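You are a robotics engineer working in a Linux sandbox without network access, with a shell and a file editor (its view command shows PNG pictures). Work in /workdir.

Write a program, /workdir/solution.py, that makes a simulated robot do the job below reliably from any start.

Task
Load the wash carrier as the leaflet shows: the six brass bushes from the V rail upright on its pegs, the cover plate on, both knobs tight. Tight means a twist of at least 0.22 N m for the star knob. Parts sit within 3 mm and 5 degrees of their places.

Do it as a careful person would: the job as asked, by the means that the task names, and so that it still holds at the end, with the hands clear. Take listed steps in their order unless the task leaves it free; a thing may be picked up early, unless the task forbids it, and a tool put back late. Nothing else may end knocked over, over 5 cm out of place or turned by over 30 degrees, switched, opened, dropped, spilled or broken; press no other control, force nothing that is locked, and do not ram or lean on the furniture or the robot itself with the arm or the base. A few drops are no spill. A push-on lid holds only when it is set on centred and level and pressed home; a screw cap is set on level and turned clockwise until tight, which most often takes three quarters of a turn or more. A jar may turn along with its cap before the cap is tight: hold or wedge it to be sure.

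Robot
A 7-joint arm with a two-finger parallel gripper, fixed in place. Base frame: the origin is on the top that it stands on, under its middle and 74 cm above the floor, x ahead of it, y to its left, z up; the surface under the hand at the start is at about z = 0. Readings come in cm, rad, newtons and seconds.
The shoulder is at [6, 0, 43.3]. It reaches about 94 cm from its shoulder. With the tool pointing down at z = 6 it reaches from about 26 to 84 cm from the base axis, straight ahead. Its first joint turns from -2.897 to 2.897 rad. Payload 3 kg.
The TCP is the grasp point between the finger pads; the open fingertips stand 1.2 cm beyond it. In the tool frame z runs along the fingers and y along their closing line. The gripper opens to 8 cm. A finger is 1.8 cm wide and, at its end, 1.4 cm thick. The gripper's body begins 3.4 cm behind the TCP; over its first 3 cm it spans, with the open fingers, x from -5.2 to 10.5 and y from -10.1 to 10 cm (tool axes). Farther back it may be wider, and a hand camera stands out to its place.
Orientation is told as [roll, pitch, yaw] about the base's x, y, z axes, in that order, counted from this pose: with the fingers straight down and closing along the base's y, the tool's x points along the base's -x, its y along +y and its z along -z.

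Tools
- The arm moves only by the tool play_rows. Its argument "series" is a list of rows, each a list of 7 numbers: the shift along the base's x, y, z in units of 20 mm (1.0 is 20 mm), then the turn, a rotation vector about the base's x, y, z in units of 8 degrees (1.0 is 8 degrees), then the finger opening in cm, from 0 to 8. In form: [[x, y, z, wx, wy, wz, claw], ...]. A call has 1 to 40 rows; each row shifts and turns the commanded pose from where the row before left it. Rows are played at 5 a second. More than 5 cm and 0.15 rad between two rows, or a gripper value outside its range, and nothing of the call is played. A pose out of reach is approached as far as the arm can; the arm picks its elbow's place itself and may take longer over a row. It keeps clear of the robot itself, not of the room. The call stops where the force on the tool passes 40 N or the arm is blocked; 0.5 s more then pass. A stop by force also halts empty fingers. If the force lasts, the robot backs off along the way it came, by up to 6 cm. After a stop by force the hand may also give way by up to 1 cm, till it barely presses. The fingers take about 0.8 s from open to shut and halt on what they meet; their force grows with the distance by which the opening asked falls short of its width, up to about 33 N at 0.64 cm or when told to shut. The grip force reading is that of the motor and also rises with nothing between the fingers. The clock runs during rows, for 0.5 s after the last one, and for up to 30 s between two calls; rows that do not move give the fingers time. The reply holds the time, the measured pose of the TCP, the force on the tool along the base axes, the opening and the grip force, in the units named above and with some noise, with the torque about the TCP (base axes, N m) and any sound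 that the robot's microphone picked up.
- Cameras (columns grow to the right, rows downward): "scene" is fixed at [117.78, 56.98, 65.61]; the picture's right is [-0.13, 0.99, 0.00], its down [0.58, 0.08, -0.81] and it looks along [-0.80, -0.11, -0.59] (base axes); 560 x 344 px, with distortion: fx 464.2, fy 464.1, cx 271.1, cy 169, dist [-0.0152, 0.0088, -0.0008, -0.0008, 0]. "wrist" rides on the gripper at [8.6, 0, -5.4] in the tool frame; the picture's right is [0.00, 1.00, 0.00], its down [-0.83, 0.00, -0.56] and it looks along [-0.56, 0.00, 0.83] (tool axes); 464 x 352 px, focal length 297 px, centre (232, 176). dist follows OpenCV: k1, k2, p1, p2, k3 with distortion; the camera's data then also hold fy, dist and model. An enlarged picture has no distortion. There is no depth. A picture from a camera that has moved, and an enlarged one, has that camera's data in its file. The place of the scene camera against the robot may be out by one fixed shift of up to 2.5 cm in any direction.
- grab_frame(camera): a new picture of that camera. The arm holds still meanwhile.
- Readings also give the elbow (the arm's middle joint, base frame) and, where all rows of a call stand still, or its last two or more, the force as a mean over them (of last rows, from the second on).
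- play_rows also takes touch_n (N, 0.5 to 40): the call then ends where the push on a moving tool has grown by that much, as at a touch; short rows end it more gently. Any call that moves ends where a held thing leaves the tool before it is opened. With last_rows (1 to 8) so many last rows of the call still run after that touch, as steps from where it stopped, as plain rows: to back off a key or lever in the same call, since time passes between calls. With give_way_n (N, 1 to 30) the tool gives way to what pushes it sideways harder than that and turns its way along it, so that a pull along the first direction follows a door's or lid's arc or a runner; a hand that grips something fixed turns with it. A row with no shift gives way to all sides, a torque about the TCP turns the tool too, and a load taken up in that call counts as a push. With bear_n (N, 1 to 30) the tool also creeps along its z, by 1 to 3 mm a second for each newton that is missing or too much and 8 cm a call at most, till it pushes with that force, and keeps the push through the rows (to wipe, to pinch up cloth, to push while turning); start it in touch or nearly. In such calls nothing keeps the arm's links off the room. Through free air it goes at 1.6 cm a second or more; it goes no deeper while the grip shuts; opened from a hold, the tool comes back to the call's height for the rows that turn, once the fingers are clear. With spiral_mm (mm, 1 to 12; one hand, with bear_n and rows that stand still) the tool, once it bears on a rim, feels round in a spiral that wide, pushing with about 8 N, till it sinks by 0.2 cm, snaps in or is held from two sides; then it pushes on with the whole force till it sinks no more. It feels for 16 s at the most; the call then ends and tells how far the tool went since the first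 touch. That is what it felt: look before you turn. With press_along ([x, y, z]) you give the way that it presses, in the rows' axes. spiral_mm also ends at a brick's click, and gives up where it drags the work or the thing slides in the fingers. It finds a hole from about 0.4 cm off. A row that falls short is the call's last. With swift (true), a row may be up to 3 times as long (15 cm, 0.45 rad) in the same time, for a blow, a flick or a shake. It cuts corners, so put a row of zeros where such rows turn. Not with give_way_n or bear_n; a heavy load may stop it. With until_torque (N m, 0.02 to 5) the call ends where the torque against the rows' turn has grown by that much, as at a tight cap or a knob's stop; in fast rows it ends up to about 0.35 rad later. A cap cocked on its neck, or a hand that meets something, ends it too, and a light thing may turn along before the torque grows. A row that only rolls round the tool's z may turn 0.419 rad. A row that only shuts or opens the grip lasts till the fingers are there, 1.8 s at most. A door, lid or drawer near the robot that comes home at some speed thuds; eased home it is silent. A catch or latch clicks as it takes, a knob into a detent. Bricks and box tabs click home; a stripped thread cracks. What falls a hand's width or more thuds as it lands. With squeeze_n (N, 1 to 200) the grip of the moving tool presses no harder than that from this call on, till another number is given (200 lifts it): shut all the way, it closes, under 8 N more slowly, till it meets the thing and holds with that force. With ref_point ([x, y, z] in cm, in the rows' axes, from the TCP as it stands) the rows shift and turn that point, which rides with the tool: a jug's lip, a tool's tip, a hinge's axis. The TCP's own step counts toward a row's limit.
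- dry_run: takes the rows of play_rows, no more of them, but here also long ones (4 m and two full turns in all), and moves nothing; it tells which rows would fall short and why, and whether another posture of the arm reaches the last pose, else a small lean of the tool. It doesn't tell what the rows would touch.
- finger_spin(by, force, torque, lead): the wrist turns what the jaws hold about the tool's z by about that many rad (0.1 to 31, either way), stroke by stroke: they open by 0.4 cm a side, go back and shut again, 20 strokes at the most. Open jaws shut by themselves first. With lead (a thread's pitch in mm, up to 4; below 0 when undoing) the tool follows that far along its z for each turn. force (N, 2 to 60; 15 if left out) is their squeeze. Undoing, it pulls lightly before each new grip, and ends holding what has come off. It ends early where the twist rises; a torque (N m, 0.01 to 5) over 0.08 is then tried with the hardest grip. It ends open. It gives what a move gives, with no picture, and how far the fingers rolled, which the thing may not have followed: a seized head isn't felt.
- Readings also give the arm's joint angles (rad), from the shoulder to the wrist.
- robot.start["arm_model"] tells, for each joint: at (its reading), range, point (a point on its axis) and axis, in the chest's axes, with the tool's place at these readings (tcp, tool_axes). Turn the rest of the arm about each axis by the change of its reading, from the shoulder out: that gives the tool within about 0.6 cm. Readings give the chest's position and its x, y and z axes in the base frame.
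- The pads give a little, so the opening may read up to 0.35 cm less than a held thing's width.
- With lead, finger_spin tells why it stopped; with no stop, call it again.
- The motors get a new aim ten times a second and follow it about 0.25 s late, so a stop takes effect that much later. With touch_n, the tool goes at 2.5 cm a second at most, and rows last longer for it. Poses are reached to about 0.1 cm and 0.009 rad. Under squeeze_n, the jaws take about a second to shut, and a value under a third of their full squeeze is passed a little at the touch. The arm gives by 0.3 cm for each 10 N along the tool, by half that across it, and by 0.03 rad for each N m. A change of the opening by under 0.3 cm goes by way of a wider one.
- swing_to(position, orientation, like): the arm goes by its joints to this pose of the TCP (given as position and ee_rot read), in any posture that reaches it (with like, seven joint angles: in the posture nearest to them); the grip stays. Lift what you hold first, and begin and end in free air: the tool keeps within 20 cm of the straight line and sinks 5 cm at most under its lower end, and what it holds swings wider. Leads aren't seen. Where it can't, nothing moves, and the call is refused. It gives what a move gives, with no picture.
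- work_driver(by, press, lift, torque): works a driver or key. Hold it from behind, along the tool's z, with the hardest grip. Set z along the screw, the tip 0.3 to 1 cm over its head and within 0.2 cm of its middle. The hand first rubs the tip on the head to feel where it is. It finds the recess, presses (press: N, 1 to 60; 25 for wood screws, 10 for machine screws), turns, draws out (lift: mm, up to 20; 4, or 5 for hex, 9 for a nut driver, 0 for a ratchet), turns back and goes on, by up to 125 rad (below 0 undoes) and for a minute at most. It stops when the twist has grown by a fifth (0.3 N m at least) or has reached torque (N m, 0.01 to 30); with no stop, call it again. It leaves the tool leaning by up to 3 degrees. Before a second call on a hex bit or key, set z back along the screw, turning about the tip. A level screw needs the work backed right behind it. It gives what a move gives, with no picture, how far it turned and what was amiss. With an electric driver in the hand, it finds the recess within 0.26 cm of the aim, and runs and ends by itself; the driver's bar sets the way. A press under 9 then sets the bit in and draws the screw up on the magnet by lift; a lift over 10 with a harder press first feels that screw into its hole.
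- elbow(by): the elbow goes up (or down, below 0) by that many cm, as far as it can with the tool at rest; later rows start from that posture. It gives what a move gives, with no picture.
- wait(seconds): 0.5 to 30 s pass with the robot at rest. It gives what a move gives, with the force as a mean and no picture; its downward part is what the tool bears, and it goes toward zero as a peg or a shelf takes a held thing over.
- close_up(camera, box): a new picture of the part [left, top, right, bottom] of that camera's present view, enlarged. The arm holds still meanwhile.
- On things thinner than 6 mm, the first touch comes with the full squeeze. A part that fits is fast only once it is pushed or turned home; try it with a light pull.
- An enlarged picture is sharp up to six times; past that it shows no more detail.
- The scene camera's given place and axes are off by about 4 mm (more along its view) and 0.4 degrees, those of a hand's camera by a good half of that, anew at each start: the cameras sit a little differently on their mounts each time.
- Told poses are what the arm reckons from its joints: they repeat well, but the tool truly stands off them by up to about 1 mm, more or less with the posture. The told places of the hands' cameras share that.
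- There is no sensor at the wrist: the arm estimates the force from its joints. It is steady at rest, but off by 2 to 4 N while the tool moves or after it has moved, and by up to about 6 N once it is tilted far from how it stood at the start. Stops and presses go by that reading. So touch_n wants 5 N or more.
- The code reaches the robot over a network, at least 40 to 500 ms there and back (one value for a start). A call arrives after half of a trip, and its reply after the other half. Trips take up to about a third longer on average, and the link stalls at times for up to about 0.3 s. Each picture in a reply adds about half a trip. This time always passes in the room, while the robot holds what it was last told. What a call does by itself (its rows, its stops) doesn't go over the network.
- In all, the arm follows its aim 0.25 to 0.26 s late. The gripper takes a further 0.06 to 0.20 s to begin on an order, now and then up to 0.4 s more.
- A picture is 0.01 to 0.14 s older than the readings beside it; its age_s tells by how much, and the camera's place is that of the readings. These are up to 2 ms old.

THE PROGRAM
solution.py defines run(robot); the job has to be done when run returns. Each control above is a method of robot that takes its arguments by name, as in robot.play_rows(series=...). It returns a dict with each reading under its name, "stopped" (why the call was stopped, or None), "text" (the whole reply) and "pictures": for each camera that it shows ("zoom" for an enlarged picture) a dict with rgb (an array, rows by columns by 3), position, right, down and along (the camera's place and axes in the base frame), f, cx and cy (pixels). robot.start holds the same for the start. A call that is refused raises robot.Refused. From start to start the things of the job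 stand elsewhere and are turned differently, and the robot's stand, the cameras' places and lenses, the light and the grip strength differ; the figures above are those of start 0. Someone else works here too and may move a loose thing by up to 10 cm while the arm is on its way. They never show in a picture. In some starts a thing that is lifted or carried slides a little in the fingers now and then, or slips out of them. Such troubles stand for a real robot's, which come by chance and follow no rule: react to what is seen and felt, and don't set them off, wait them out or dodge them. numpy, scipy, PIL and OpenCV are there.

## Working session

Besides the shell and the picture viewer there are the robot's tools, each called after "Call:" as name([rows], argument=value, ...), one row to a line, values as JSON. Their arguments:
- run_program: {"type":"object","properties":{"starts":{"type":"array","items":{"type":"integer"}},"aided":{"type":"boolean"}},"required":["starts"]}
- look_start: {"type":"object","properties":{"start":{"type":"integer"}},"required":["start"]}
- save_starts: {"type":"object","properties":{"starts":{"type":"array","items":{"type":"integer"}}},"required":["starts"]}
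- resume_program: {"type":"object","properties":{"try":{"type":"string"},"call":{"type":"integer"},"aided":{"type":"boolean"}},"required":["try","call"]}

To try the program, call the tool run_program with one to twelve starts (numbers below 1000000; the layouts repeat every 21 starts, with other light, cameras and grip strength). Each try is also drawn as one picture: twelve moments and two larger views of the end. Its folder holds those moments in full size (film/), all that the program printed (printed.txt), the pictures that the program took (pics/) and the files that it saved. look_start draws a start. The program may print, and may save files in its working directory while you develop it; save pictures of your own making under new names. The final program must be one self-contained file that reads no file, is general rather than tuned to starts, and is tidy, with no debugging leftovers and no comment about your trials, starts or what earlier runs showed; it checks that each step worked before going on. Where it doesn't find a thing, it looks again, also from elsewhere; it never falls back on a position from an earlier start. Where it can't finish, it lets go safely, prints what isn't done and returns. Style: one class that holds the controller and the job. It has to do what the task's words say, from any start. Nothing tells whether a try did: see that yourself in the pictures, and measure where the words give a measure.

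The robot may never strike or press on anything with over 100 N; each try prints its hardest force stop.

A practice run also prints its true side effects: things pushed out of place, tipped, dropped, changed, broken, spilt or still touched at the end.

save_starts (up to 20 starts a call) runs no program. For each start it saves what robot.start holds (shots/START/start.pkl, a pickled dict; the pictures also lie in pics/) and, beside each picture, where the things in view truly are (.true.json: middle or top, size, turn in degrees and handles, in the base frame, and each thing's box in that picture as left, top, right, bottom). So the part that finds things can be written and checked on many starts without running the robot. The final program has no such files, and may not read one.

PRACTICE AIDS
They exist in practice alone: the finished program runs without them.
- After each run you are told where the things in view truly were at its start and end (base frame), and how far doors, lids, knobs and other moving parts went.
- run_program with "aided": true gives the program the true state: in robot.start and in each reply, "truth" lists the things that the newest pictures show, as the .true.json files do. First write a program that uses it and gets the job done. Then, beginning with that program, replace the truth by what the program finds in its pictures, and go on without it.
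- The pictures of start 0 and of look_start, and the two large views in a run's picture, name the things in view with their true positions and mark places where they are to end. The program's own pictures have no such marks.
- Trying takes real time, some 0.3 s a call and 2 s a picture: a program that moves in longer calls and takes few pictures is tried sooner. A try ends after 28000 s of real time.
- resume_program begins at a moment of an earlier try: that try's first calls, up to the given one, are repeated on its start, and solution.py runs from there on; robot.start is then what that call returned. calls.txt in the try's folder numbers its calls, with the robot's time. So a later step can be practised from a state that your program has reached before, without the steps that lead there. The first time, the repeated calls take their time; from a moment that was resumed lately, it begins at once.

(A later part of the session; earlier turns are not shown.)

```bash
cd /workdir && cat src/30_find.py
```

```text
    # ------------------------------------------------------------------ finding things

    def find_rail(self):
        """Looks round from high up for the row of bushes and the carrier; the rail's y points away from the carrier."""
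        offset = self.tool[:3, 3] - self.shoulder
        views = []
        for bearing in np.arctan2(offset[1], offset[0]) + np.array([0, -0.7, 0.7, -1.4, 1.4, -2.1, 2.1]):
            target = place(flat(*self.shoulder[:2], bearing), (44, 0, 0))
            view = self.look_from(target, 62, bearing + np.array([1, -1, 0]) * np.pi / 2, (0, 10 * DEG), 0.5)
            if view is None:
                continue
            views.append(self.balance(view))
            row, row_score = self.match(self.chart(views, RAIL_AXIS_HEIGHT, 'brass'), (3 * BUSH_PITCH - 0.5, 2.4), 0, 3)
            carrier, carrier_score = self.match(self.chart(views, CARRIER_TOP, 'white', 'mat'), CARRIER_HALF, 0, 2.5)
            if row_score > 0.4 and carrier_score > 0.5:
                self.rail = row if place(inverse(row), carrier[:3, 3])[1] < 0 else row @ flat(0, 0, np.pi)
                return views
        raise RuntimeError('the rail and the carrier were not found')

    def survey(self):
        """Looks at the table from above, from more places while something is missing, and notes what is where."""
        self.move(shifted(self.tool, UP * max(0.0, min(42 - self.tool[2, 3], 10))), speed=15.0)
        first = self.rail is None
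        views = self.find_rail() if first else []
        outward = np.sign(place(inverse(self.rail), self.shoulder)[0]) * -1
        across = yaw_of(self.rail) + np.array([1, -1, 0, 2]) * np.pi / 2
        places = [(-14, -5), (28, -5), (-18, 12), (14, 10), (5, -22), (46, -12), (-34, -18)]
        for count, (along, aside) in enumerate(places):
            view = self.look_from(place(self.rail, (outward * along, aside, 0)), 58, across, cost=1.0)
            if view is not None:
                views.append(self.balance(view))
            if count and views:
                if first:
                    self.fit_rail(views)
                if self.read_table(views):
                    break
        self.need(self.carrier is not None, 'the carrier was not found')
        return views

    def read_table(self, views):
        """Notes what the pictures show; tells whether all that is needed next was among it."""
        self.find_leaflet(views)
        found = self.find_cover(views) & self.find_carrier(views)
        if not found:
            return False
        self.find_bushes(views)
        self.find_knobs(views)
        self.find_free_table(views)
        if len(self.filled) + len(self.bushes) < len(PEGS):
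            self.find_stray_bushes(views)
        return (len(self.filled) + len(self.bushes) >= len(PEGS)
                and (not self.cover_on or len(self.knobs) + len(self.knobs_on) >= len(STUDS)))

    def fit_rail(self, views):
        row = lying(*self.rail[:2, 3], yaw_of(self.rail), RAIL_AXIS_HEIGHT)
        outline = functools.partial(self.flank_outline, half_length=2.5 * BUSH_PITCH + BUSH_LENGTH / 2)
        row, _ = self.best_of(views, [(outline, goldness)],
                              spread(row, span(1, 0.25), [0], span(2, 0.5), [0], span(0.04, 0.01)), 0.4)
        row, _ = self.fit(views, [(outline, goldness)], row, (1, 0, 1, 0, 0.05, 0), (0.6, 0.4))
        self.rail = flat(*row[:2, 3], np.arctan2(row[1, 2], row[0, 2]))

    def find_leaflet(self, views):
        """Finds the leaflet's stand behind the rail; if it doesn't show, it is taken to stand close behind it."""
        frames = spread(self.rail @ pose((0, 16, 0)), span(20, 2), span(12, 1.2), [0], [0], [0], span(0.44, 0.04))
        leaflet, score = self.best_of(views, [(self.leaflet_outline, whiteness)], frames, 1.2, 60.0)
        if score > 0.4:
            self.leaflet, _ = self.fit(views, [(self.leaflet_outline, whiteness)], leaflet, (2, 2, 0, 0, 0, 0.1),
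                                       (1.5, 0.7))
        elif self.leaflet is None:
            self.leaflet = self.rail @ pose((0, 5, 0))

    def find_cover(self, views):
        """Finds the cover, on the table or higher up, and notes whether it is seated on the carrier."""
        best, best_share = None, 0.45
        for height in (0.0, COVER_SEAT, 4.0):
            cover, score = self.match(self.chart(views, height + COVER_THICKNESS, 'blue'), COVER_HALF, 0, 2.5)
            if score > 0.4 and best_share < 0.7:
                cover, share = self.fit_cover(views, shifted(cover, UP * height), height > 0, (1.5, 0.8, 0.4))
                if share > best_share:
                    best, best_share = cover, share
        if best is not None:
            self.cover = best
        return best is not None

    def fit_cover(self, views, cover, raised, reaches=(0.8, 0.4, 0.2)):
        doubt = (1, 1, 1, 0.1, 0.1, 0.1) if raised else (1, 1, 0, 0, 0, 0.1)
        return self.fit(views, [(self.cover_outline, blueness)], cover, doubt, reaches,
                        [block(cover, (*np.negative(HANDLE_HALF), 0.8), (*HANDLE_HALF, HANDLE_TOP))])

    def find_carrier(self, views):
        """Finds the carrier, by the cover where that lies on it."""
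        covered = self.cover is not None and self.cover[2, 3] > COVER_SEAT - 1.0
        if covered:
            carrier = level(self.cover)
        else:
            carrier, score = self.match(self.chart(views, CARRIER_TOP, 'white', 'mat'), CARRIER_HALF, 0, 2.5)
            if score < 0.35:
                return False
        before = self.rail if self.carrier is None else self.carrier
        carrier = flat(*carrier[:2, 3], yaw_of(before) + wrap(yaw_of(carrier) - yaw_of(before), np.pi))
        seated = covered and self.cover[2, 3] < COVER_SEAT + 0.5 and tilt_of(self.cover) < 2 * DEG
        if seated or self.carrier is None or not covered:
            self.carrier = carrier
        self.cover_on = seated
        return covered or self.fit_carrier(views, (1.2, 0.6, 0.3))

    def fit_carrier(self, views, reaches=(0.6, 0.3, 0.2), hidden_by=(), mount_doubt=(0,) * 6):
        """Corrects the carrier's place by its outline; tells whether the outline was found."""
        carrier, share = self.fit(views, [(self.carrier_outline, whiteness)], self.carrier, (1, 1, 0, 0, 0, 0.1), reaches,
                                  self.solids(('table', 'carrier')) + list(hidden_by), mount_doubt)
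        if share > 0.55:
            self.carrier = carrier
        return share > 0.55

    def calibrate(self):
        """Finds how the wrist camera sits on its mount, from pictures of the carrier taken from all sides."""
        middle, views = place(self.carrier, (0, 0, CARRIER_TOP)), []
        for side, distance, slant in ((1, 29, 0), (0, 33, 25), (-1, 27, 0), (2, 30, 20)):
            views.append(self.look_from(middle, distance, [yaw_of(self.carrier) + side * np.pi / 2],
                                        np.array([slant, slant + 10, slant - 12]) * DEG))
        views = [view for view in views if view is not None]
        self.need(len(views) > 1, 'the camera could not be taken round the carrier')
        shares = [self.fit([view], [(self.carrier_outline, whiteness)], self.carrier, (0.3, 0.3, 0.3, 0, 0, 0.01),
                           (0.8, 0.4, 0.3))[1] for view in views]
        self.need(min(shares) > 0.5, 'the carrier has been moved')
        self.need(self.fit_carrier(views, (0.8, 0.4, 0.2, 0.2), mount_doubt=(0.2,) * 3 + (0.004,) * 3),
                  'the carrier has been moved')
        self.calibrated = True

    def seat(self, peg):
        """The pose of a bush on a peg."""
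        return self.carrier @ pose((*PEGS[peg], CARRIER_TOP + BUSH_LENGTH / 2))

    def find_bushes(self, views):
        """Notes which pegs bear a bush and where bushes lie in the rail."""
        if self.cover[2, 3] < COVER_SEAT - 1.0:
            self.filled = [peg for peg in range(len(PEGS)) if self.bears_bush(views, peg)]
        along = span(RAIL_HALF_LENGTH, 0.2)
        points = place(self.rail, np.stack(np.meshgrid(along, span(1.6, 0.4), RAIL_AXIS_HEIGHT + 0.6), -1)[:, :, 0])
        brass = np.ones(len(along))
        for view in views:
            pixels = self.project(view, points)
            seen = self.sample(view['open'], pixels).min(0) > 0.99
            values = np.sort(self.sample(colour_classes(view['rgb'])['brass'], pixels), 0)[-3]
            brass = np.where(seen, np.minimum(brass, values), brass)
        stretches, _ = ndimage.label(ndimage.binary_closing(np.pad(brass > 0.4, 20), np.ones(13))[20:-20])
        self.bushes = []
        for (stretch,) in ndimage.find_objects(stretches):
            start, end = along[stretch][[0, -1]]
            count = int(round((end - start + 0.5) / BUSH_PITCH))
            for middle in (start + end) / 2 + BUSH_PITCH * (np.arange(count) - (count - 1) / 2):
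                self.bushes.append(lying(*place(self.rail, (middle, 0, 0))[:2], yaw_of(self.rail), RAIL_AXIS_HEIGHT))
        self.bushes.sort(key=lambda bush: -np.linalg.norm(bush[:3, 3] - self.shoulder))

    def bears_bush(self, views, peg):
        """Whether the rim of a bush shows where it would be on a peg."""
        rim = place(self.seat(peg), ring((BUSH_RADIUS + BUSH_BORE) / 2, BUSH_LENGTH / 2))
        views = [view for view in views if self.in_sight(view, rim).mean() > 0.8]
        if not views:
            return peg in self.filled
        view = max(views, key=lambda one: unit(self.eye(one)[:3, 3] - rim.mean(0))[2])
        brass = self.sample(colour_classes(view['rgb'])['brass'], self.project(view, rim))
        return brass[self.in_sight(view, rim)].mean() > (0.3 if peg in self.filled else 0.65)

    def find_stray_bushes(self, views):
        """Takes a closer look at brass that shows neither in the rail nor on the pegs."""
        grown = [(frame, half + 0.6, radius) for frame, half, radius in self.solids(('table', 'carrier', 'rail', 'plate'))]
        brass = ndimage.uniform_filter(np.maximum(self.chart(views, 4.0, 'brass', 'mat', grown), 0), 11)
        brass *= np.linalg.norm((CHART - self.shoulder)[..., :2], axis=2) < 88
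        for _ in range(3):
            cell = np.unravel_index(brass.argmax(), brass.shape)
            if brass[cell] < 0.08 or len(self.filled) + len(self.bushes) >= len(PEGS):
                return
            brass *= np.linalg.norm(CHART - CHART[cell], axis=2) > 6.5
            view = self.look_from(CHART[cell] + UP * 4, 30)
            bush = None if view is None else self.recognise_bush(view, CHART[cell])
            if bush is not None and all(apart(bush, other)[0] > 4 for other in self.bushes):
                self.bushes.insert(0, bush)

    def recognise_bush(self, view, spot):
        """The pose of a bush that stands or lies near a spot, or None."""
        floor = CARRIER_TOP * (distance_to([block(self.carrier, (*np.negative(CARRIER_HALF), -1), (*CARRIER_HALF, 1))],
                                           spot[None])[0] < 0)
        steps = span(3.5, 0.25)
        upright, rim_score = self.best_of([view], [(self.rim_outline, shine)],
                                          spread(pose(spot + UP * (floor + BUSH_LENGTH / 2)), steps, steps), 0.25)
        if rim_score > 0.55:
            return self.fit([view], [(self.rim_outline, shine)], upright, (1, 1, 0, 0, 0, 0), (0.3, 0.2))[0]
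        steps = span(3.2, 0.4)
        bush, score = max((self.best_of([view], [(self.flank_outline, goldness)],
                                        spread(lying(*spot[:2], yaw, floor + BUSH_RADIUS), steps, [0], steps), 0.6)
                           for yaw in np.arange(0, 180, 7.5) * DEG), key=lambda found: found[1])
        if score > 0.5:
            return self.fit([view], [(self.flank_outline, goldness)], bush, (1, 0, 1, 0, 0.2, 0), (0.6, 0.4))[0]
        return None

    def within_bench(self):
        """For each cell of the chart, how far it lies inside the outline round all that stands on the table."""
        feet = [corners_of(solid) for solid in self.solids(('table', 'clutter', 'stand'))]
        hull = cv2.convexHull(((np.vstack([ring(10.0), *feet]) - CHART[0, 0])[:, 1::-1] / CELL).round().astype(np.int32))
        inside = cv2.fillConvexPoly(np.zeros(CHART.shape[:2], np.uint8), hull, 1)
        return CELL * (cv2.distanceTransform(inside, cv2.DIST_L2, 3) - cv2.distanceTransform(1 - inside, cv2.DIST_L2, 3))

    def find_knobs(self, views):
        """Notes dark round spots on the mat as knobs; each is checked from close by before it is gripped."""
        self.knobs = []
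        dark = self.chart(views, 1.6, 'dark', 'mat', self.solids(('table', 'clutter')))
        allowed = self.within_bench() > -14
        for _ in range(len(STUDS) - len(self.knobs_on)):
            for other in [knob[:3, 3] for knob in self.knobs] + self.false_knobs:
                allowed &= np.linalg.norm(CHART - other, axis=2) > 3.0
            knob, score = self.match(dark, (0, 0), 1.7, 1.8, allowed)
            if score > 0.4:
                self.knobs.append(knob)

    def find_free_table(self, views):
        """Notes where the bare mat shows, and, the first time, what else lies about."""
        solids = self.solids(('table', 'clutter'))
        mat = self.chart(views, 0.0, 'mat', solids=solids)
        self.mat = mat > 0
        if self.clutter is None:
            grown = [(frame, half + 1.0, radius) for frame, half, radius in solids]
            other = (self.chart(views, 1.5, 'mat', solids=grown) < -0.3) & (self.chart(views, 1.5, 'dark', solids=grown) < 0)
            blobs, count = ndimage.label(ndimage.binary_opening(ndimage.binary_closing(other, iterations=2), iterations=2))
            self.clutter = []
            for label in range(1, count + 1):
                centre, size, angle = cv2.minAreaRect(CHART[blobs == label][:, :2].astype(np.float32))
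                if min(size) > 2.5 and max(size) < 35 and np.linalg.norm(centre - self.shoulder[:2]) < 100:
                    half = np.array(size) / 2 + 0.5
                    self.clutter.append(block(flat(*centre, angle * DEG), (*-half, 0), (*half, 5.5)))

    def free_spots(self, radius):
        """Places on the bare mat with that much room round them, each with a cost, the best first."""
        bare = CELL * cv2.distanceTransform(ndimage.binary_closing(self.mat).astype(np.uint8), cv2.DIST_L2, 5)
        reach = np.linalg.norm((CHART - self.shoulder)[..., :2], axis=2)
        inside = self.within_bench()
        usable = (bare > radius) & (inside > -3) & (reach > 22) & (reach < 77)
        spots = CHART[usable]
        room = np.minimum(distance_to(self.solids(('table',)), spots + UP * 0.4), bare[usable] + 1.0) - radius
        costs = (0.35 * np.maximum(5 - room, 0) + 0.2 * np.maximum(2 - inside[usable], 0)
                 + 0.04 * np.maximum(np.abs(reach[usable] - 50) - 14, 0)
                 + 0.02 * np.linalg.norm(spots - self.carrier[:3, 3], axis=1)
                 + 1.0 * (place(inverse(self.rail), spots)[:, 1] > 0))
        costs[room < 1.2] = np.inf
        found = []
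        while len(found) < 24 and np.isfinite(costs).any():
            best = costs.argmin()
            found.append((spots[best, :2], costs[best]))
            costs[np.linalg.norm(spots - spots[best], axis=1) < 3.2] = np.inf
        return found
```

```bash
cd /workdir && cat src/40_job.py
```

```text
    # ------------------------------------------------------------------ holding things

    def take(self, name, position, up=UP, **options):
        """Shuts the fingers on a thing, which they centre and square, and checks by their gap that they hold it."""
        self.grip(0, **options)
        self.need(abs(self.gap - WIDTH[name]) < 0.5, f'the fingers did not shut properly on the {name}')
        up = unit(self.tool[:3, :3].T @ up * (1, 0, 1))
        self.holding = name
        self.hold(pose(place(inverse(self.tool), position) * (1, 0, 1), np.c_[np.cross((0, 1, 0), up), (0, 1, 0), up]))

    def hold(self, held):
        """Notes the pose of the thing in the hand, in the tool's axes."""
        self.held, self.load = held, place(held, SURFACE[self.holding])

    def release(self, opening):
        self.holding, self.held, self.load = None, None, np.zeros((0, 3))
        self.grip(opening)

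    def measure_held(self):
        """Finds where the thing now sits between the pads; tells whether it was recognised."""
        wall = (self.flank_outline, None) if abs(self.held[2, 2]) > 0.93 else (self.bore_outline, blueness)
        parts, doubt = {
            'bush': ([(self.rim_outline, shine), wall], (0.3, 0.03, 0.3, 0.01, 0.1, 0)),
            'cover': ([(self.cover_outline, blueness)], (0.3, 0.05, 0.3, 0.03, 0.1, 0.02)),
            'knob': ([(self.hole_outline, darkness), (self.star_outline, None)], (0.15, 0.03, 0.06, 0.01, 0.03, 0.2)),
        }[self.holding]
        if self.holding == 'knob':
            view, depth, price = self.close_up(place(self.tool @ self.held, UP * KNOB_HEIGHT), 2.8), 0.08, 0.15
            turns = itertools.product(span(0.4, 0.1), np.arange(-3, 3) * 10 * DEG)
        else:
            view, depth, price = self.picture(), 0.12, 0.0
            turns = itertools.product(span(0.5, 0.05), [0.0])
        slides = spread(pose(), span(1.0, 0.1), [0], span(1.0, 0.2))
        prices = price * np.linalg.norm(slides[:, :3, 3], axis=1)
        thing, score = max((self.best_of([view], parts, self.tool @ pose(rotation=turn((0, 1, 0), pitch)) @ slides
                                         @ self.held @ flat(0, 0, yaw), depth, 20.0, prices + 2 * price * abs(pitch))
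                            for pitch, yaw in turns), key=lambda found: found[1])
        thing, share = self.fit([view], parts, thing, doubt, (0.15, 0.1))
        if self.holding == 'knob':
            thing = thing @ flat(0, 0, -yaw_of(inverse(self.tool @ self.held) @ thing))
        if score > 0.4 and share > 0.3:
            self.hold(inverse(self.tool) @ thing)
        return score > 0.4 and share > 0.3

    def lower(self, target, careful, beyond=0.0):
        """Goes down to a pose, the last cm by touch; gives how far above it the tool stopped."""
        if self.tool[2, 3] - target[2, 3] > careful + 0.5 or apart(self.tool, shifted(target, UP * careful))[1] > 0.02:
            self.need(self.move(shifted(target, UP * careful), speed=7.0), 'the way down was not free')
        self.move(shifted(target, -UP * beyond), speed=2.5, touch_n=TOUCH)
        return self.tool[2, 3] - target[2, 3]

    def set_down(self, goal, careful):
        """Lowers the thing in the hand to a pose; gives how far above it the thing stopped."""
        if self.lower(goal @ inverse(self.held), careful, 0.2) > 0.3:
            self.measure_held()
        return (self.tool @ self.held)[2, 3] - goal[2, 3]

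    def press_home(self, force, search_mm):
        """Bears down on the thing in the hand, feeling round for the way in, till it sinks no more."""
        self.play([[0.0] * 6 + [self.opening]] * 2, bear_n=force, spiral_mm=search_mm, press_along=[0, 0, -1])

    def is_bare(self, view, spot, radius):
        """Whether a picture shows nothing but the mat round a spot, as far as the thing in the hand lets it."""
        points = np.vstack([ring(share * radius, 0.0, 24, spot) for share in (0.3, 0.7, 1.1)])
        outside = self.uncovered(view, [] if self.held is None else [post(self.tool @ self.held, (0, 0), *BODY[self.holding])])
        pixels = self.project(view, points)
        seen = self.sample(outside, pixels) > 0.99
        return (self.sample(greenness(view['rgb']), pixels)[seen] < 0.06).sum() < 6

    def standing_option(self, spot, cost, heading):
        """How to stand the thing in the hand on a spot, let go, and come upright over it.

        Where the hand can't lean far enough, the thing is set on its edge, from which it settles by itself.
        """
        radius, bottom, _ = BODY[self.holding]
        short = max(0.0, np.arctan2(self.held[0, 2], -self.held[2, 2]) - 66 * DEG)
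        goal = flat(*spot, heading) @ pose((-radius, 0, 0), turn((0, 1, 0), -short)) @ pose((radius, 0, -bottom))
        down, again = goal @ inverse(self.held), tool_pose((*spot, GRIP_HEIGHT[self.holding]), heading)
        return {'cost': cost, 'place': (spot, cost, heading), 'goal': goal,
                'poses': [shifted(down, UP * 9), down, down @ pose((0, 0, -0.5 - 5 * short)), again, shifted(again, UP * 9)]}

    def stand(self, spots):
        """Stands the bush or knob in the hand on one of the spots and leaves the open hand upright round it."""
        name, radius = self.holding, BODY[self.holding][0]
        for _ in range(5):
            plans = self.plans([self.standing_option(*known) for known in self.good_places[name]], OPENING[name])
            if not plans or plans[0]['cost'] > 8:
                plans = self.plans([self.standing_option(spot, cost, heading) for spot, cost in spots
                                    for heading in np.arange(16) * np.pi / 8], OPENING[name])
            self.good_places[name] = [plan['place'] for plan in plans[:16] if name == 'bush']
            plan = self.go(plans)
            self.need(plan, f'there is no place to stand the {name}')
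            spot, before = plan['place'][0], self.held
            self.measure_held()
            if not self.is_bare(self.view if name == 'bush' else self.picture(), spot, radius):
                spots = [(other, cost) for other, cost in spots if np.linalg.norm(other - spot) > 2 * radius + 2]
                self.good_places[name] = []
            elif apart(before, self.held)[1] < 6 * DEG:
                break
        plan = self.standing_option(*plan['place'])
        self.need(self.set_down(plan['goal'], 2.5) < 0.7, f'something is in the way of standing the {name}')
        back, again = self.tool @ inverse(plan['poses'][1]) @ plan['poses'][2], plan['poses'][3]
        self.release(OPENING[name])
        (self.bushes if name == 'bush' else self.knobs).insert(0, flat(*spot, plan['place'][2], -BODY[name][1]))
        self.need(self.move(back, again), 'the hand did not come upright')

    # ------------------------------------------------------------------ the bushes

    def load_bush(self, peg):
        self.need(self.bushes, 'a bush is missing')
        if tilt_of(self.bushes[0]) > 45 * DEG:
            self.pick_lying_bush()
            self.stand(self.free_spots(BUSH_RADIUS))
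        else:
            self.reach_standing_bush()
        bush = self.find_rim(self.picture(), self.bushes[0], 1.5)
        self.need(bush is not None, 'the bush does not stand where it was put')
        grasp = tool_pose(bush[:3, 3] + UP * (GRIP_HEIGHT['bush'] - BUSH_LENGTH / 2), self.heading(self.tool))
        if apart(self.tool, grasp)[0] > 0.2:
            self.move(grasp, speed=2.5, touch_n=TOUCH)
        self.take('bush', bush[:3, 3])
        self.bushes.pop(0)
        self.move(shifted(grasp, UP * 9))
        self.set_on_peg(peg)

    @staticmethod
    def heading(tool):
        return np.arctan2(-tool[0, 1], tool[1, 1])

    def find_rim(self, view, bush, reach):
        """The pose of an upright bush within some distance of where it is expected, or None."""
        parts = [(self.rim_outline, shine)]
        bush, score = self.best_of([view], parts, spread(bush, span(reach, 0.1), span(reach, 0.1)), 0.2)
        return self.fit([view], parts, bush, (0.5, 0.5, 0, 0, 0, 0), (0.2, 0.15))[0] if score > 0.45 else None

    def pick_lying_bush(self):
        """Grips the next bush from one end, leaning along it, so that it can be turned upright."""
        options = []
        for bush in self.bushes[0] @ np.array([pose(), pose(rotation=turn((0, 1, 0), np.pi))]):
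            axis = bush[:3, 2]
            for lean, roll in itertools.product((30, 26, 22, 18), (0, -7, 7, -14, 14)):
                grasp = tool_pose(bush[:3, 3] + axis + UP * (0.15 + abs(roll) * 0.01), np.arctan2(-axis[1], -axis[0]),
                                  lean * DEG, roll * DEG) @ pose((0, 0, -0.3))
                options.append({'cost': (30 - lean) * 0.12 + abs(roll) * 0.1, 'bush': bush,
                                'poses': [shifted(grasp, UP * 9), grasp]})
        self.open_to(8.0)
        plan = self.go(self.plans(options, 8.0, ('bush',)))
        self.need(plan, 'the next bush is out of reach')
        view, parts = self.picture(), [(self.rim_outline, None), (self.flank_outline, goldness)]
        bush, score = self.best_of([view], parts, spread(plan['bush'], span(0.5, 0.1), [0], span(1.5, 0.1)), 0.15)
        self.need(score > 0.45, 'the next bush is not where it was')
        bush, _ = self.fit([view], parts, bush, (0.3, 0.05, 1, 0, 0, 0), (0.2, 0.15))
        shift = (bush[:3, 3] - plan['bush'][:3, 3]) * (1, 1, 0)
        above, grasp = (shifted(one, shift) for one in plan['poses'])
        self.need(self.lower(grasp, 3.5) < 0.4, 'the fingers met something beside the bush')
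        self.take('bush', plan['bush'][:3, 3] + shift, bush[:3, 2])
        self.bushes.pop(0)
        self.move(above, speed=7.0)

    def reach_standing_bush(self):
        """Lowers the open hand round the next bush, which stands upright."""
        top = self.bushes[0][:3, 3] + UP * (GRIP_HEIGHT['bush'] - BUSH_LENGTH / 2)
        self.open_to(OPENING['bush'])
        plan = self.go(self.plans([{'cost': 0, 'poses': [tool_pose(top + UP * 8, heading), tool_pose(top, heading)]}
                                   for heading in np.arange(16) * np.pi / 8], self.opening, ('bush',)))
        self.need(plan, 'a standing bush is out of reach')
        bush = self.find_rim(self.picture(), self.bushes[0], 1.5)
        self.need(bush is not None, 'the standing bush is not where it was')
        grasp, self.bushes[0] = shifted(plan['poses'][1], bush[:3, 3] - self.bushes[0][:3, 3]), bush
        self.need(self.lower(grasp, 3.5) < 0.4, 'the fingers met something beside the bush')

    def set_on_peg(self, peg):
        """Lowers the upright bush in the hand onto a peg and checks that it sits there."""
        def tool_at(heading):
            return self.seat(peg) @ flat(0, 0, heading) @ inverse(self.held)

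        plan = self.go(self.plans([{'cost': cost, 'heading': heading, 'poses': [shifted(tool_at(heading), UP * rise), tool_at(heading)]}
                                   for heading in np.arange(8) * np.pi / 4 for rise, cost in ((11, 0), (8.5, 1))],
                                  6.6, ('pegs',)))
        self.need(plan, 'the next peg is out of reach')
        self.measure_held()
        self.need(self.fit_carrier([self.view], hidden_by=[post(self.tool @ self.held, (0, 0), *BODY['bush'])]),
                  'the carrier is not where it was')
        too_high = self.set_down(self.seat(peg) @ flat(0, 0, plan['heading']), 3.8)
        if too_high > 1.3:
            self.move(shifted(self.tool, UP * 7))
        self.need(too_high <= 1.3, 'the bush does not go onto its peg')
        self.release(6.6)
        self.move(shifted(self.tool, UP * 8))
        self.need(self.find_rim(self.picture(), self.seat(peg), 0.3) is not None, 'the bush does not sit on its peg')
        self.filled.append(peg)

    def open_to(self, opening):
        if abs(self.opening - opening) > 0.05:
            self.grip(opening)
```

```bash
cd /workdir && cat src/41_cover.py src/42_knob.py; cat src/dev_tail.py; cat dev_main.py; cat dev.sh build.sh
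```

```text
    # ------------------------------------------------------------------ the cover

    def put_cover_on(self):
        for _ in range(4):
            self.locate_cover()
            plans = self.plans(self.cover_options(), OPENING['cover'], ('handle',))
            if plans:
                break
            self.drag_cover()
        self.need(plans, 'the cover is out of reach')
        self.check_bushes(self.heading(plans[0]['poses'][-1]))
        self.fetch_cover(plans)
        self.seat_cover()

    def locate_cover(self):
        """Corrects the cover's pose from close by."""
        outward = np.arctan2(*(self.cover[:2, 3] - self.shoulder[:2])[::-1])
        view = self.look_from(place(self.cover, (0, 0, COVER_THICKNESS)), 33, outward + np.pi + span(np.pi, np.pi / 4)[1:],
                              np.array([10, 25, 40]) * DEG)
        self.need(view, 'the cover can not be looked at')
        cover, share = self.fit_cover([view], self.cover, self.cover[2, 3] > 0.5)
        self.need(share > 0.55, 'the cover is not where it was')
        self.cover = cover

    @staticmethod
    def handle_grasps(rolls=(0,)):
        """Tool poses on the cover's handle, in the cover's axes, each with a cost."""
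        return [(tool_pose((0, 0, HANDLE_MIDDLE + 0.012 * abs(roll)), side, lean * DEG, roll * DEG) @ pose((0, 0, -0.3)),
                 0.02 * abs(lean) + 0.08 * abs(roll))
                for side in (0, np.pi) for lean in (0, 12, -12, 24, -24, -34) for roll in rolls]

    def cover_options(self):
        """Ways to grip the cover and to carry it, level, onto the studs."""
        options = []
        for (grasp, cost), side in itertools.product(self.handle_grasps(), (0, np.pi)):
            start, end = self.cover @ grasp, self.carrier @ flat(0, 0, side, COVER_SEAT) @ grasp
            options.append({'cost': cost + 0.2 * apart(start, end)[1], 'grasp': grasp,
                            'poses': [shifted(start, UP * 6), start, shifted(start, UP * (COVER_SEAT + 6 - self.cover[2, 3])),
                                      shifted(end, UP * 6), end]})
        return [option for option in options if self.stretch(option['poses'][1]) < LONGEST_STRETCH]

    def nearer_place(self):
        """The pose to which the cover can be slid so that the arm can lift it level."""
        inward = unit((self.shoulder - self.cover[:3, 3]) * (1, 1, 0))
        places = spread(self.cover, span(10, 1), span(10, 1), [0], [0], [0], span(0.45, 0.15))
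        shifts = places[:, :3, 3] - self.cover[:3, 3]
        places = places[shifts @ inward > 0.5 * np.linalg.norm(shifts, axis=1)]
        stretch = np.min([self.stretch(places @ grasp) for grasp, cost in self.handle_grasps() if cost < 0.6], 0)
        costs = (3 * np.maximum(stretch - LONGEST_STRETCH + 1.2, 0)
                 + np.array([apart(self.cover, one) for one in places]) @ (0.1, 1.5))
        solids = self.solids(('table', 'plate', 'handle'))
        ways = np.array([[between(self.cover, one, share) for share in (0.3, 0.65, 1)] for one in places])
        room = self.room(ways.reshape(-1, 4, 4), SURFACE['cover'], solids).reshape(-1, 3).min(1)
        costs += 1.5 * np.maximum(1.5 - room, 0) + 99 * (room < 0.4)
        self.need(costs.min() < 99, 'there is no room to slide the cover nearer')
        return places[costs.argmin()]

    def reach_handle(self, plans):
        """Lowers the open fingers round the cover's handle by one of the plans; gives that plan."""
        self.open_to(OPENING['cover'])
        plan = self.go(plans)
        self.need(plan, 'the cover is out of reach')
        cover, share = self.fit_cover([self.picture()], self.cover, self.cover[2, 3] > 0.5, (0.5, 0.3, 0.2))
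        self.need(share > 0.5, 'the cover is not where it was')
        self.cover = cover
        self.need(self.lower(cover @ plan['grasp'], 2.5) < 0.4, 'the fingers met something beside the handle')
        return plan

    def drag_cover(self):
        """Slides the cover nearer, with the hand rolled outward for reach and a grip too light to tip it."""
        nearer = self.nearer_place()
        for share in (1.0, 0.5, 0.25):
            goal = between(self.cover, nearer, share)
            plans = self.plans([{'cost': cost, 'grasp': grasp,
                                 'poses': [shifted(self.cover @ grasp, UP * 6), self.cover @ grasp, goal @ grasp]}
                                for grasp, cost in self.handle_grasps(range(-30, 31, 6))], OPENING['cover'], ('handle',))
            if plans:
                break
        plan = self.reach_handle(plans)
        self.grip(0, squeeze_n=12)
        self.move(goal @ plan['grasp'], speed=2.5, spin=0.15, touch_n=25)
        self.cover = level(self.tool @ inverse(plan['grasp']))
        self.grip(OPENING['cover'], squeeze_n=200)
        self.move(shifted(self.tool, UP * 7))

    def check_bushes(self, heading):
        """Looks from above, with the hand at a heading, where exactly the carrier is and whether it is fully loaded."""
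        view = self.look_from(place(self.carrier, (0, 0, CARRIER_TOP)), 31, heading + np.array([0, 1, -1, 2]) * np.pi / 2, cost=2.0)
        self.need(view and self.fit_carrier([view]), 'the carrier is not where it was')
        self.filled = [peg for peg in self.filled if self.find_rim(view, self.seat(peg), 0.3) is not None]
        self.need(len(self.filled) == len(PEGS), 'not all bushes sit on their pegs')

    def fetch_cover(self, plans):
        """Brings the cover over the studs."""
        plan = self.reach_handle(plans)
        self.take('cover', self.cover[:3, 3], self.cover[:3, 2])
        self.move(shifted(self.tool, UP * 2), speed=3.0)
        self.need(self.move(*plan['poses'][2:4], speed=9.0), 'the cover could not be carried over the studs')

    def seat_cover(self):
        self.measure_held()
        side = np.pi * (abs(wrap(yaw_of(self.tool @ self.held) - yaw_of(self.carrier))) > np.pi / 2)
        self.seat_goal = self.carrier @ flat(0, 0, side, COVER_SEAT)

    # ------------------------------------------------------------------ the knobs

    def put_knob_on(self, stud):
        self.locate_knob()
        self.pick_knob()
        if tilt_of(self.tool @ pose(rotation=TOOL_DOWN)) > 5 * DEG:
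            self.stand(self.free_spots(KNOB_RADIUS))
            self.close_on_knob(tool_pose((0, 0, GRIP_HEIGHT['knob']), self.heading(self.tool)),
                               shifted(self.tool, UP * 9))
        self.start_knob(stud)

    def recognise_knob(self, view, knob, reach):
        """The pose of an upright knob within some distance of where it is expected, or None."""
        parts = [(self.hole_outline, darkness), (self.star_outline, None)]
        steps = span(reach, 0.12)
        knob, score = self.best_of([view], parts, spread(knob, steps, steps, [0], [0], [0], np.arange(-3, 3) * 10 * DEG), 0.15, 40.0)
        return self.fit([view], parts, knob, (0.3, 0.3, 0, 0, 0, 0.2), (0.2, 0.1))[0] if score > 0.55 else None

    def knob_plans(self):
        """Ways to grip the next knob, best upright and across its flats."""
        options = []
        for side, lean in itertools.product(np.arange(24) * 15 * DEG, (0, 15, -15, 28, -30, -42)):
            grasp = tool_pose((0, 0, GRIP_HEIGHT['knob'] - 0.5), side, lean * DEG) @ pose((0, 0, -0.5))
            near = shifted(self.knobs[0] @ grasp @ pose((0, 0, -2.5)), UP * 1.5)
            cost = 0.03 * abs(lean) + 1.5 * (lean != 0) + 1.5 * abs(wrap(side, np.pi / 3))
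            options += [{'cost': cost, 'poses': [shifted(near, way * 9), near, self.knobs[0] @ grasp]}
                        for way in ([UP, -near[:3, 2]] if lean else [UP])]
        return self.plans(options, OPENING['knob'], ('knob', 'table'))

    def locate_knob(self):
        """Checks the next knob from close by, if need be from a second place, and corrects its pose."""
        top = place(self.knobs[0], (0, 0, KNOB_HEIGHT))
        for distance in (24, 34):
            if self.look_from(top, distance, slants=np.array([0, 15, 30, 42]) * DEG):
                knob = self.recognise_knob(self.close_up(top, 4.5), self.knobs[0], 2.0)
                if knob is not None:
                    self.knobs[0] = knob
                    return
        self.false_knobs.append(self.knobs.pop(0)[:3, 3])
        raise RuntimeError('what looked like a knob is none, or has been moved')

    def pick_knob(self):
        """Lifts the next knob."""
        self.open_to(OPENING['knob'])
        plan = self.go(self.knob_plans(), 12)
        self.need(plan, 'the next knob is out of reach')
        above, near, grasp = plan['poses']
        self.need(self.move(near, speed=6.0, touch_n=20), 'the way down to the knob was not free')
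        self.close_on_knob(shifted(grasp, -self.knobs[0][:3, 3]), near, above)

    def close_on_knob(self, grasp, *way_out):
        """Grips the knob below the hand, with the grasp given from its foot, and leaves by some poses."""
        knob = self.recognise_knob(self.close_up(place(self.knobs[0], (0, 0, KNOB_HEIGHT)), 3.4), self.knobs[0], 1.0)
        if knob is not None and self.move(shifted(grasp, knob[:3, 3]), speed=2.5, touch_n=TOUCH):
            self.take('knob', knob[:3, 3])
            self.knobs.pop(0)
        self.move(*way_out, speed=6.0)
        self.need(self.holding, 'the knob could not be gripped')

    def start_knob(self, stud):
        """Sets the upright knob in the hand on a stud, presses it onto the start of the thread and lets go."""
        tips = [self.carrier @ flat(*STUDS[stud], heading, STUD_TOP) for heading in np.arange(16) * np.pi / 8]
        plan = self.go(self.plans([{'cost': 0, 'tip': tip, 'poses': [shifted(tip, UP * rise) @ inverse(self.held) for rise in (4, 0)]}
                                   for tip in tips], WIDTH['knob'] + 1))
        self.need(plan, 'the stud is out of reach')
        for _ in range(3):
            self.measure_held()
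            tip = self.find_stud(plan['tip'])
            self.lower(shifted(tip, -UP) @ inverse(self.held), 2.0)
            self.press_home(8, 4)
            if (self.tool @ self.held)[2, 3] < STUD_TOP - 0.45:
                self.tips[stud] = inverse(self.carrier) @ tip
                self.release(OPENING['knob'])
                self.knobs_on.append(stud)
                self.move(shifted(self.tool, UP * 4))
                return
            self.move(plan['poses'][0])
        raise RuntimeError('the knob does not go onto its stud')

    def find_stud(self, tip):
        """The pose of a stud's tip, near where it is expected."""
        view, parts = self.close_up(tip[:3, 3], 2.5), [(self.stud_outline, redness)]
        tip, score = self.best_of([view], parts, spread(tip, span(0.6, 0.05), span(0.6, 0.05)), 0.08)
        self.need(score > 0.6, 'the stud is not where it was')
        return self.fit([view], parts, tip, (0.2, 0.2, 0, 0, 0, 0), (0.1, 0.06))[0]

    def look_at_knob(self, stud):
        """The pose of the knob on a stud, seen from where the stud's tip was seen."""
        tip = self.carrier @ self.tips[stud]
        above = tool_pose(tip[:3, 3] + UP * (4 + GRIP_HEIGHT['knob']), yaw_of(tip))
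        self.open_to(OPENING['knob'])
        self.need(self.go(self.plans([{'cost': 0, 'poses': [above, shifted(above, -UP * 4)]}], self.opening, ('studs',))),
                  'the stud is out of reach')
        knob, parts = level(tip, KNOB_SEAT + 0.3), [(self.hole_outline, darkness), (self.star_outline, None)]
        view = self.close_up(place(knob, UP * KNOB_HEIGHT), 3.0)
        knob, score = self.best_of([view], parts, spread(knob, [0], span(0.3, 0.06), span(0.9, 0.06), [0], [0],
                                                         np.arange(-6, 6) * 5 * DEG), 0.1, 30.0)
        self.need(score > 0.5, 'the knob does not show on its stud')
        return self.fit([view], parts, knob, (0, 0.2, 0.5, 0, 0, 0.2), (0.15, 0.08))[0]

    def spin(self, knob, angle, force):
        """Lowers the hand round a knob on its stud, turns it clockwise and lifts the hand; gives the reply."""
        self.need(self.lower(tool_pose(place(knob, UP * GRIP_HEIGHT['knob']), self.heading(self.tool)), 3.5) < 0.4,
                  'the fingers met something beside the knob')
        self.note(self.robot.finger_spin(by=float(angle), force=force, torque=TWIST, lead=THREAD_PITCH * 10))
        reply = self.reply
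        self.grip(OPENING['knob'])
        self.move(shifted(self.tool, UP * 4))
        return reply

    def run_down(self, stud):
        """Spins a knob down to just above the cover: tightened on its own it would tip the cover over the bushes."""
        for _ in range(6):
            knob = self.look_at_knob(stud)
            way = knob[2, 3] - KNOB_SEAT - 0.08
            if way < 0.04:
                return
            self.spin(knob, min(2 * np.pi * way / THREAD_PITCH, 14), 15)
        raise RuntimeError('the knob does not take its thread')

    def tighten(self, stud):
        for _ in range(4):
            knob = self.look_at_knob(stud)
            reply = self.spin(knob, 10, 60)
            print(reply['text'])
            if reply['stopped']:
                return


import os, pickle, sys, time, traceback
np.set_printoptions(precision=2, suppress=True, linewidth=200)


class Proxy:
    def __init__(self, robot, calls):
        self.r, self.calls, self.start, self.Refused, self.truth = robot, calls, robot.start, robot.Refused, robot.start.get('truth')
        self.log = open('log.txt', 'a', buffering=1)

    def __getattr__(self, name):
        def call(**k):
            self.calls += 1
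            f = sys._getframe(1); names = []
            while f and len(names) < 9:
                names.append(f.f_code.co_name); f = f.f_back
            self.who = [n for n in names if n not in ('play', 'move', 'picture', 'go', 'swing', 'as_view', '<lambda>', 'run', 'work', 'attempt', 'do_job')][:2]
            try:
                r = getattr(self.r, name)(**k)
            except self.Refused as e:
                print(self.calls, name, 'REFUSED', e, file=self.log); raise
            if name in ('grab_frame', 'close_up'):
                self.truth = r.get('truth')
            elif name == 'dry_run':
                if 'fall short' in r['text']: print(self.calls, 'dry', r['text'][:200], file=self.log)
            else:
                opt = {a: b for a, b in k.items() if a not in ('series', 'position', 'orientation', 'like')}
                print(self.calls, '%.0fs' % r['time'], name[:5], '<'.join(self.who), opt or '', 'p', r['position'], 'r', np.array(r['ee_rot']) / DEG, 'f', r['wrist_force'], 'gap', r['finger_gap'], r['grip_force'], r['stopped'] or '',
                      *[l for l in r['text'].split('\n') if l.split(':')[0] not in r and not l.startswith(('joint', 'chest', 'elbow', 'ee_', 'pos')) and l.strip() and len(l) < 400 and 'truth' not in l], file=self.log)
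            return r
        return call


class Dev(CarrierLoader):
    def pr(self, *a):
        print('   ', *a, file=self.robot.log)

    def as_view(self, picture):
        v = super().as_view(picture)
        R = self.robot
        with open('log.pkl', 'ab') as f:
            pickle.dump((f"{R.calls} {'<'.join(getattr(R, 'who', []) if 'who' in R.__dict__ else [])}",
                         {**v, 'rgb': picture['rgb'], 'open': v['open'].astype(bool), 'tool': self.tool, 'state': self.state(False)}, R.truth), f)
        return v

    def state(self, full=True):
        skip = ('robot', 'reply', 'view', 'tool', 'joints', 'gap', 'force', 'stopped') + (() if full else ('mat', 'hand_body'))
        return pickle.loads(pickle.dumps({k: v for k, v in self.__dict__.items() if k not in skip}))

    def mark(self, name):
        pickle.dump(self.state(), open(f'state_{self.robot.calls}.pkl', 'wb'))
        print(f'== {self.robot.calls} {name}', file=self.robot.log)

    def true(self, word, near):
        T = [t for t in self.robot.truth or [] if word in t['name']]
        if T:
            t = min(T, key=lambda t: np.linalg.norm(t['centre'] - near)); return 'true', t['centre'], t['yaw'], t.get('tilt')
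        return ()

    def measure_held(self):
        before = self.held
        ok = super().measure_held(); w = self.tool @ self.held
        self.pr('held', self.holding, ok, 'moved', self.held[:3, 3] - before[:3, 3], '%.1f' % (apart(before, self.held)[1] / DEG), 'at', w[:3, 3], '%.1f tilt %.1f' % (yaw_of(w) / DEG, tilt_of(w) / DEG), *self.true(self.holding, w[:3, 3]))
        return ok

    def look_at_knob(self, stud):
        k = super().look_at_knob(stud)
        self.pr('knob on stud', stud, k[:3, 3], 'gap %.2f' % (k[2, 3] - KNOB_SEAT), *self.true('knob', k[:3, 3]), 'cover', *self.true('cover', k[:3, 3]))
        return k

    def best_of(self, views, parts, *a, **k):
        r = super().best_of(views, parts, *a, **k)
        if sys._getframe(1).f_code.co_name != '<genexpr>': self.pr('best', sys._getframe(1).f_code.co_name, '%.2f' % r[1])
        return r

    def fit(self, views, parts, frame, *a, **k):
        r = super().fit(views, parts, frame, *a, **k)
        self.pr('fit', sys._getframe(1).f_code.co_name, '%.2f' % r[1], r[0][:3, 3], '%.2f' % (yaw_of(r[0]) / DEG), 'by', r[0][:3, 3] - frame[:3, 3])
        return r

    def plans(self, options, *a, **k):
        t = time.process_time(); r = super().plans(options, *a, **k)
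        self.pr('plans', sys._getframe(1).f_code.co_name, len(options), len(r), '%.1fs' % (time.process_time() - t), *(['cost %.1f room %.1f' % (r[0]['cost'], r[0]['room']), r[0]['posture']] if r else []))
        return r

    def need(self, condition, setback):
        if not condition: self.pr('SETBACK', setback)
        CarrierLoader.need(condition, setback)


for _name in ('survey', 'calibrate', 'load_bush', 'put_cover_on', 'fetch_cover', 'seat_cover', 'put_knob_on', 'start_knob', 'run_down', 'tighten', 'let_go', 'check'):
    def _wrap(name):
        def method(self, *a, **k):
            self.mark(f'{name} {a if all(isinstance(x, int) for x in a) else ""}')
            return getattr(CarrierLoader, name)(self, *a, **k)
        return method
    if hasattr(CarrierLoader, _name): setattr(Dev, _name, _wrap(_name))


def run(robot):
    proxy = Proxy(robot, 0)
    resumed = robot.start['time'] > 0
    if resumed:
        proxy.start = {**robot.start, 'pictures': robot.grab_frame(camera='wrist')['pictures']}
    m = Dev(proxy)
    if resumed:
        best = None
        for line in open('/workdir/resume.txt'):
            name, n = line.split(); f = f'/workdir/runs/{name}/state_{n}.pkl'
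            s = pickle.load(open(f, 'rb'))
            if np.allclose(s['model_angles'], m.model_angles, atol=1e-3) and np.allclose(s['camera_on_tool'], m.camera_on_tool, atol=0.08): best = f, s, int(n)
        print('state', best[0]); m.__dict__.update({k: v for k, v in best[1].items() if k not in m.__dict__ or type(v) == type(m.__dict__[k]) or m.__dict__[k] is None or v is None}); proxy.calls = best[2] + 1
    try:
        exec(open('/workdir/dev_main.py').read(), {**globals(), 'm': m, 'resumed': resumed})
    except Exception:
        traceback.print_exc(file=sys.stdout, limit=-3)
m.tips[0] = inverse(m.carrier) @ m.tip
m.release(5.6); m.knobs_on.append(0); m.move(shifted(m.tool, UP*4))
m.run_down(0)
m.put_knob_on(1)
m.run_down(1)
m.tighten(1)
m.tighten(0)
m.tighten(1)
m.look_at_knob(1); m.look_at_knob(0)
cd /workdir; sh build.sh src/00_head.py src/10_arm.py src/20_vision.py src/30_find.py src/4*.py src/dev_tail.py
cd /workdir; cat "$@" > solution.py; python -c "import solution"
```

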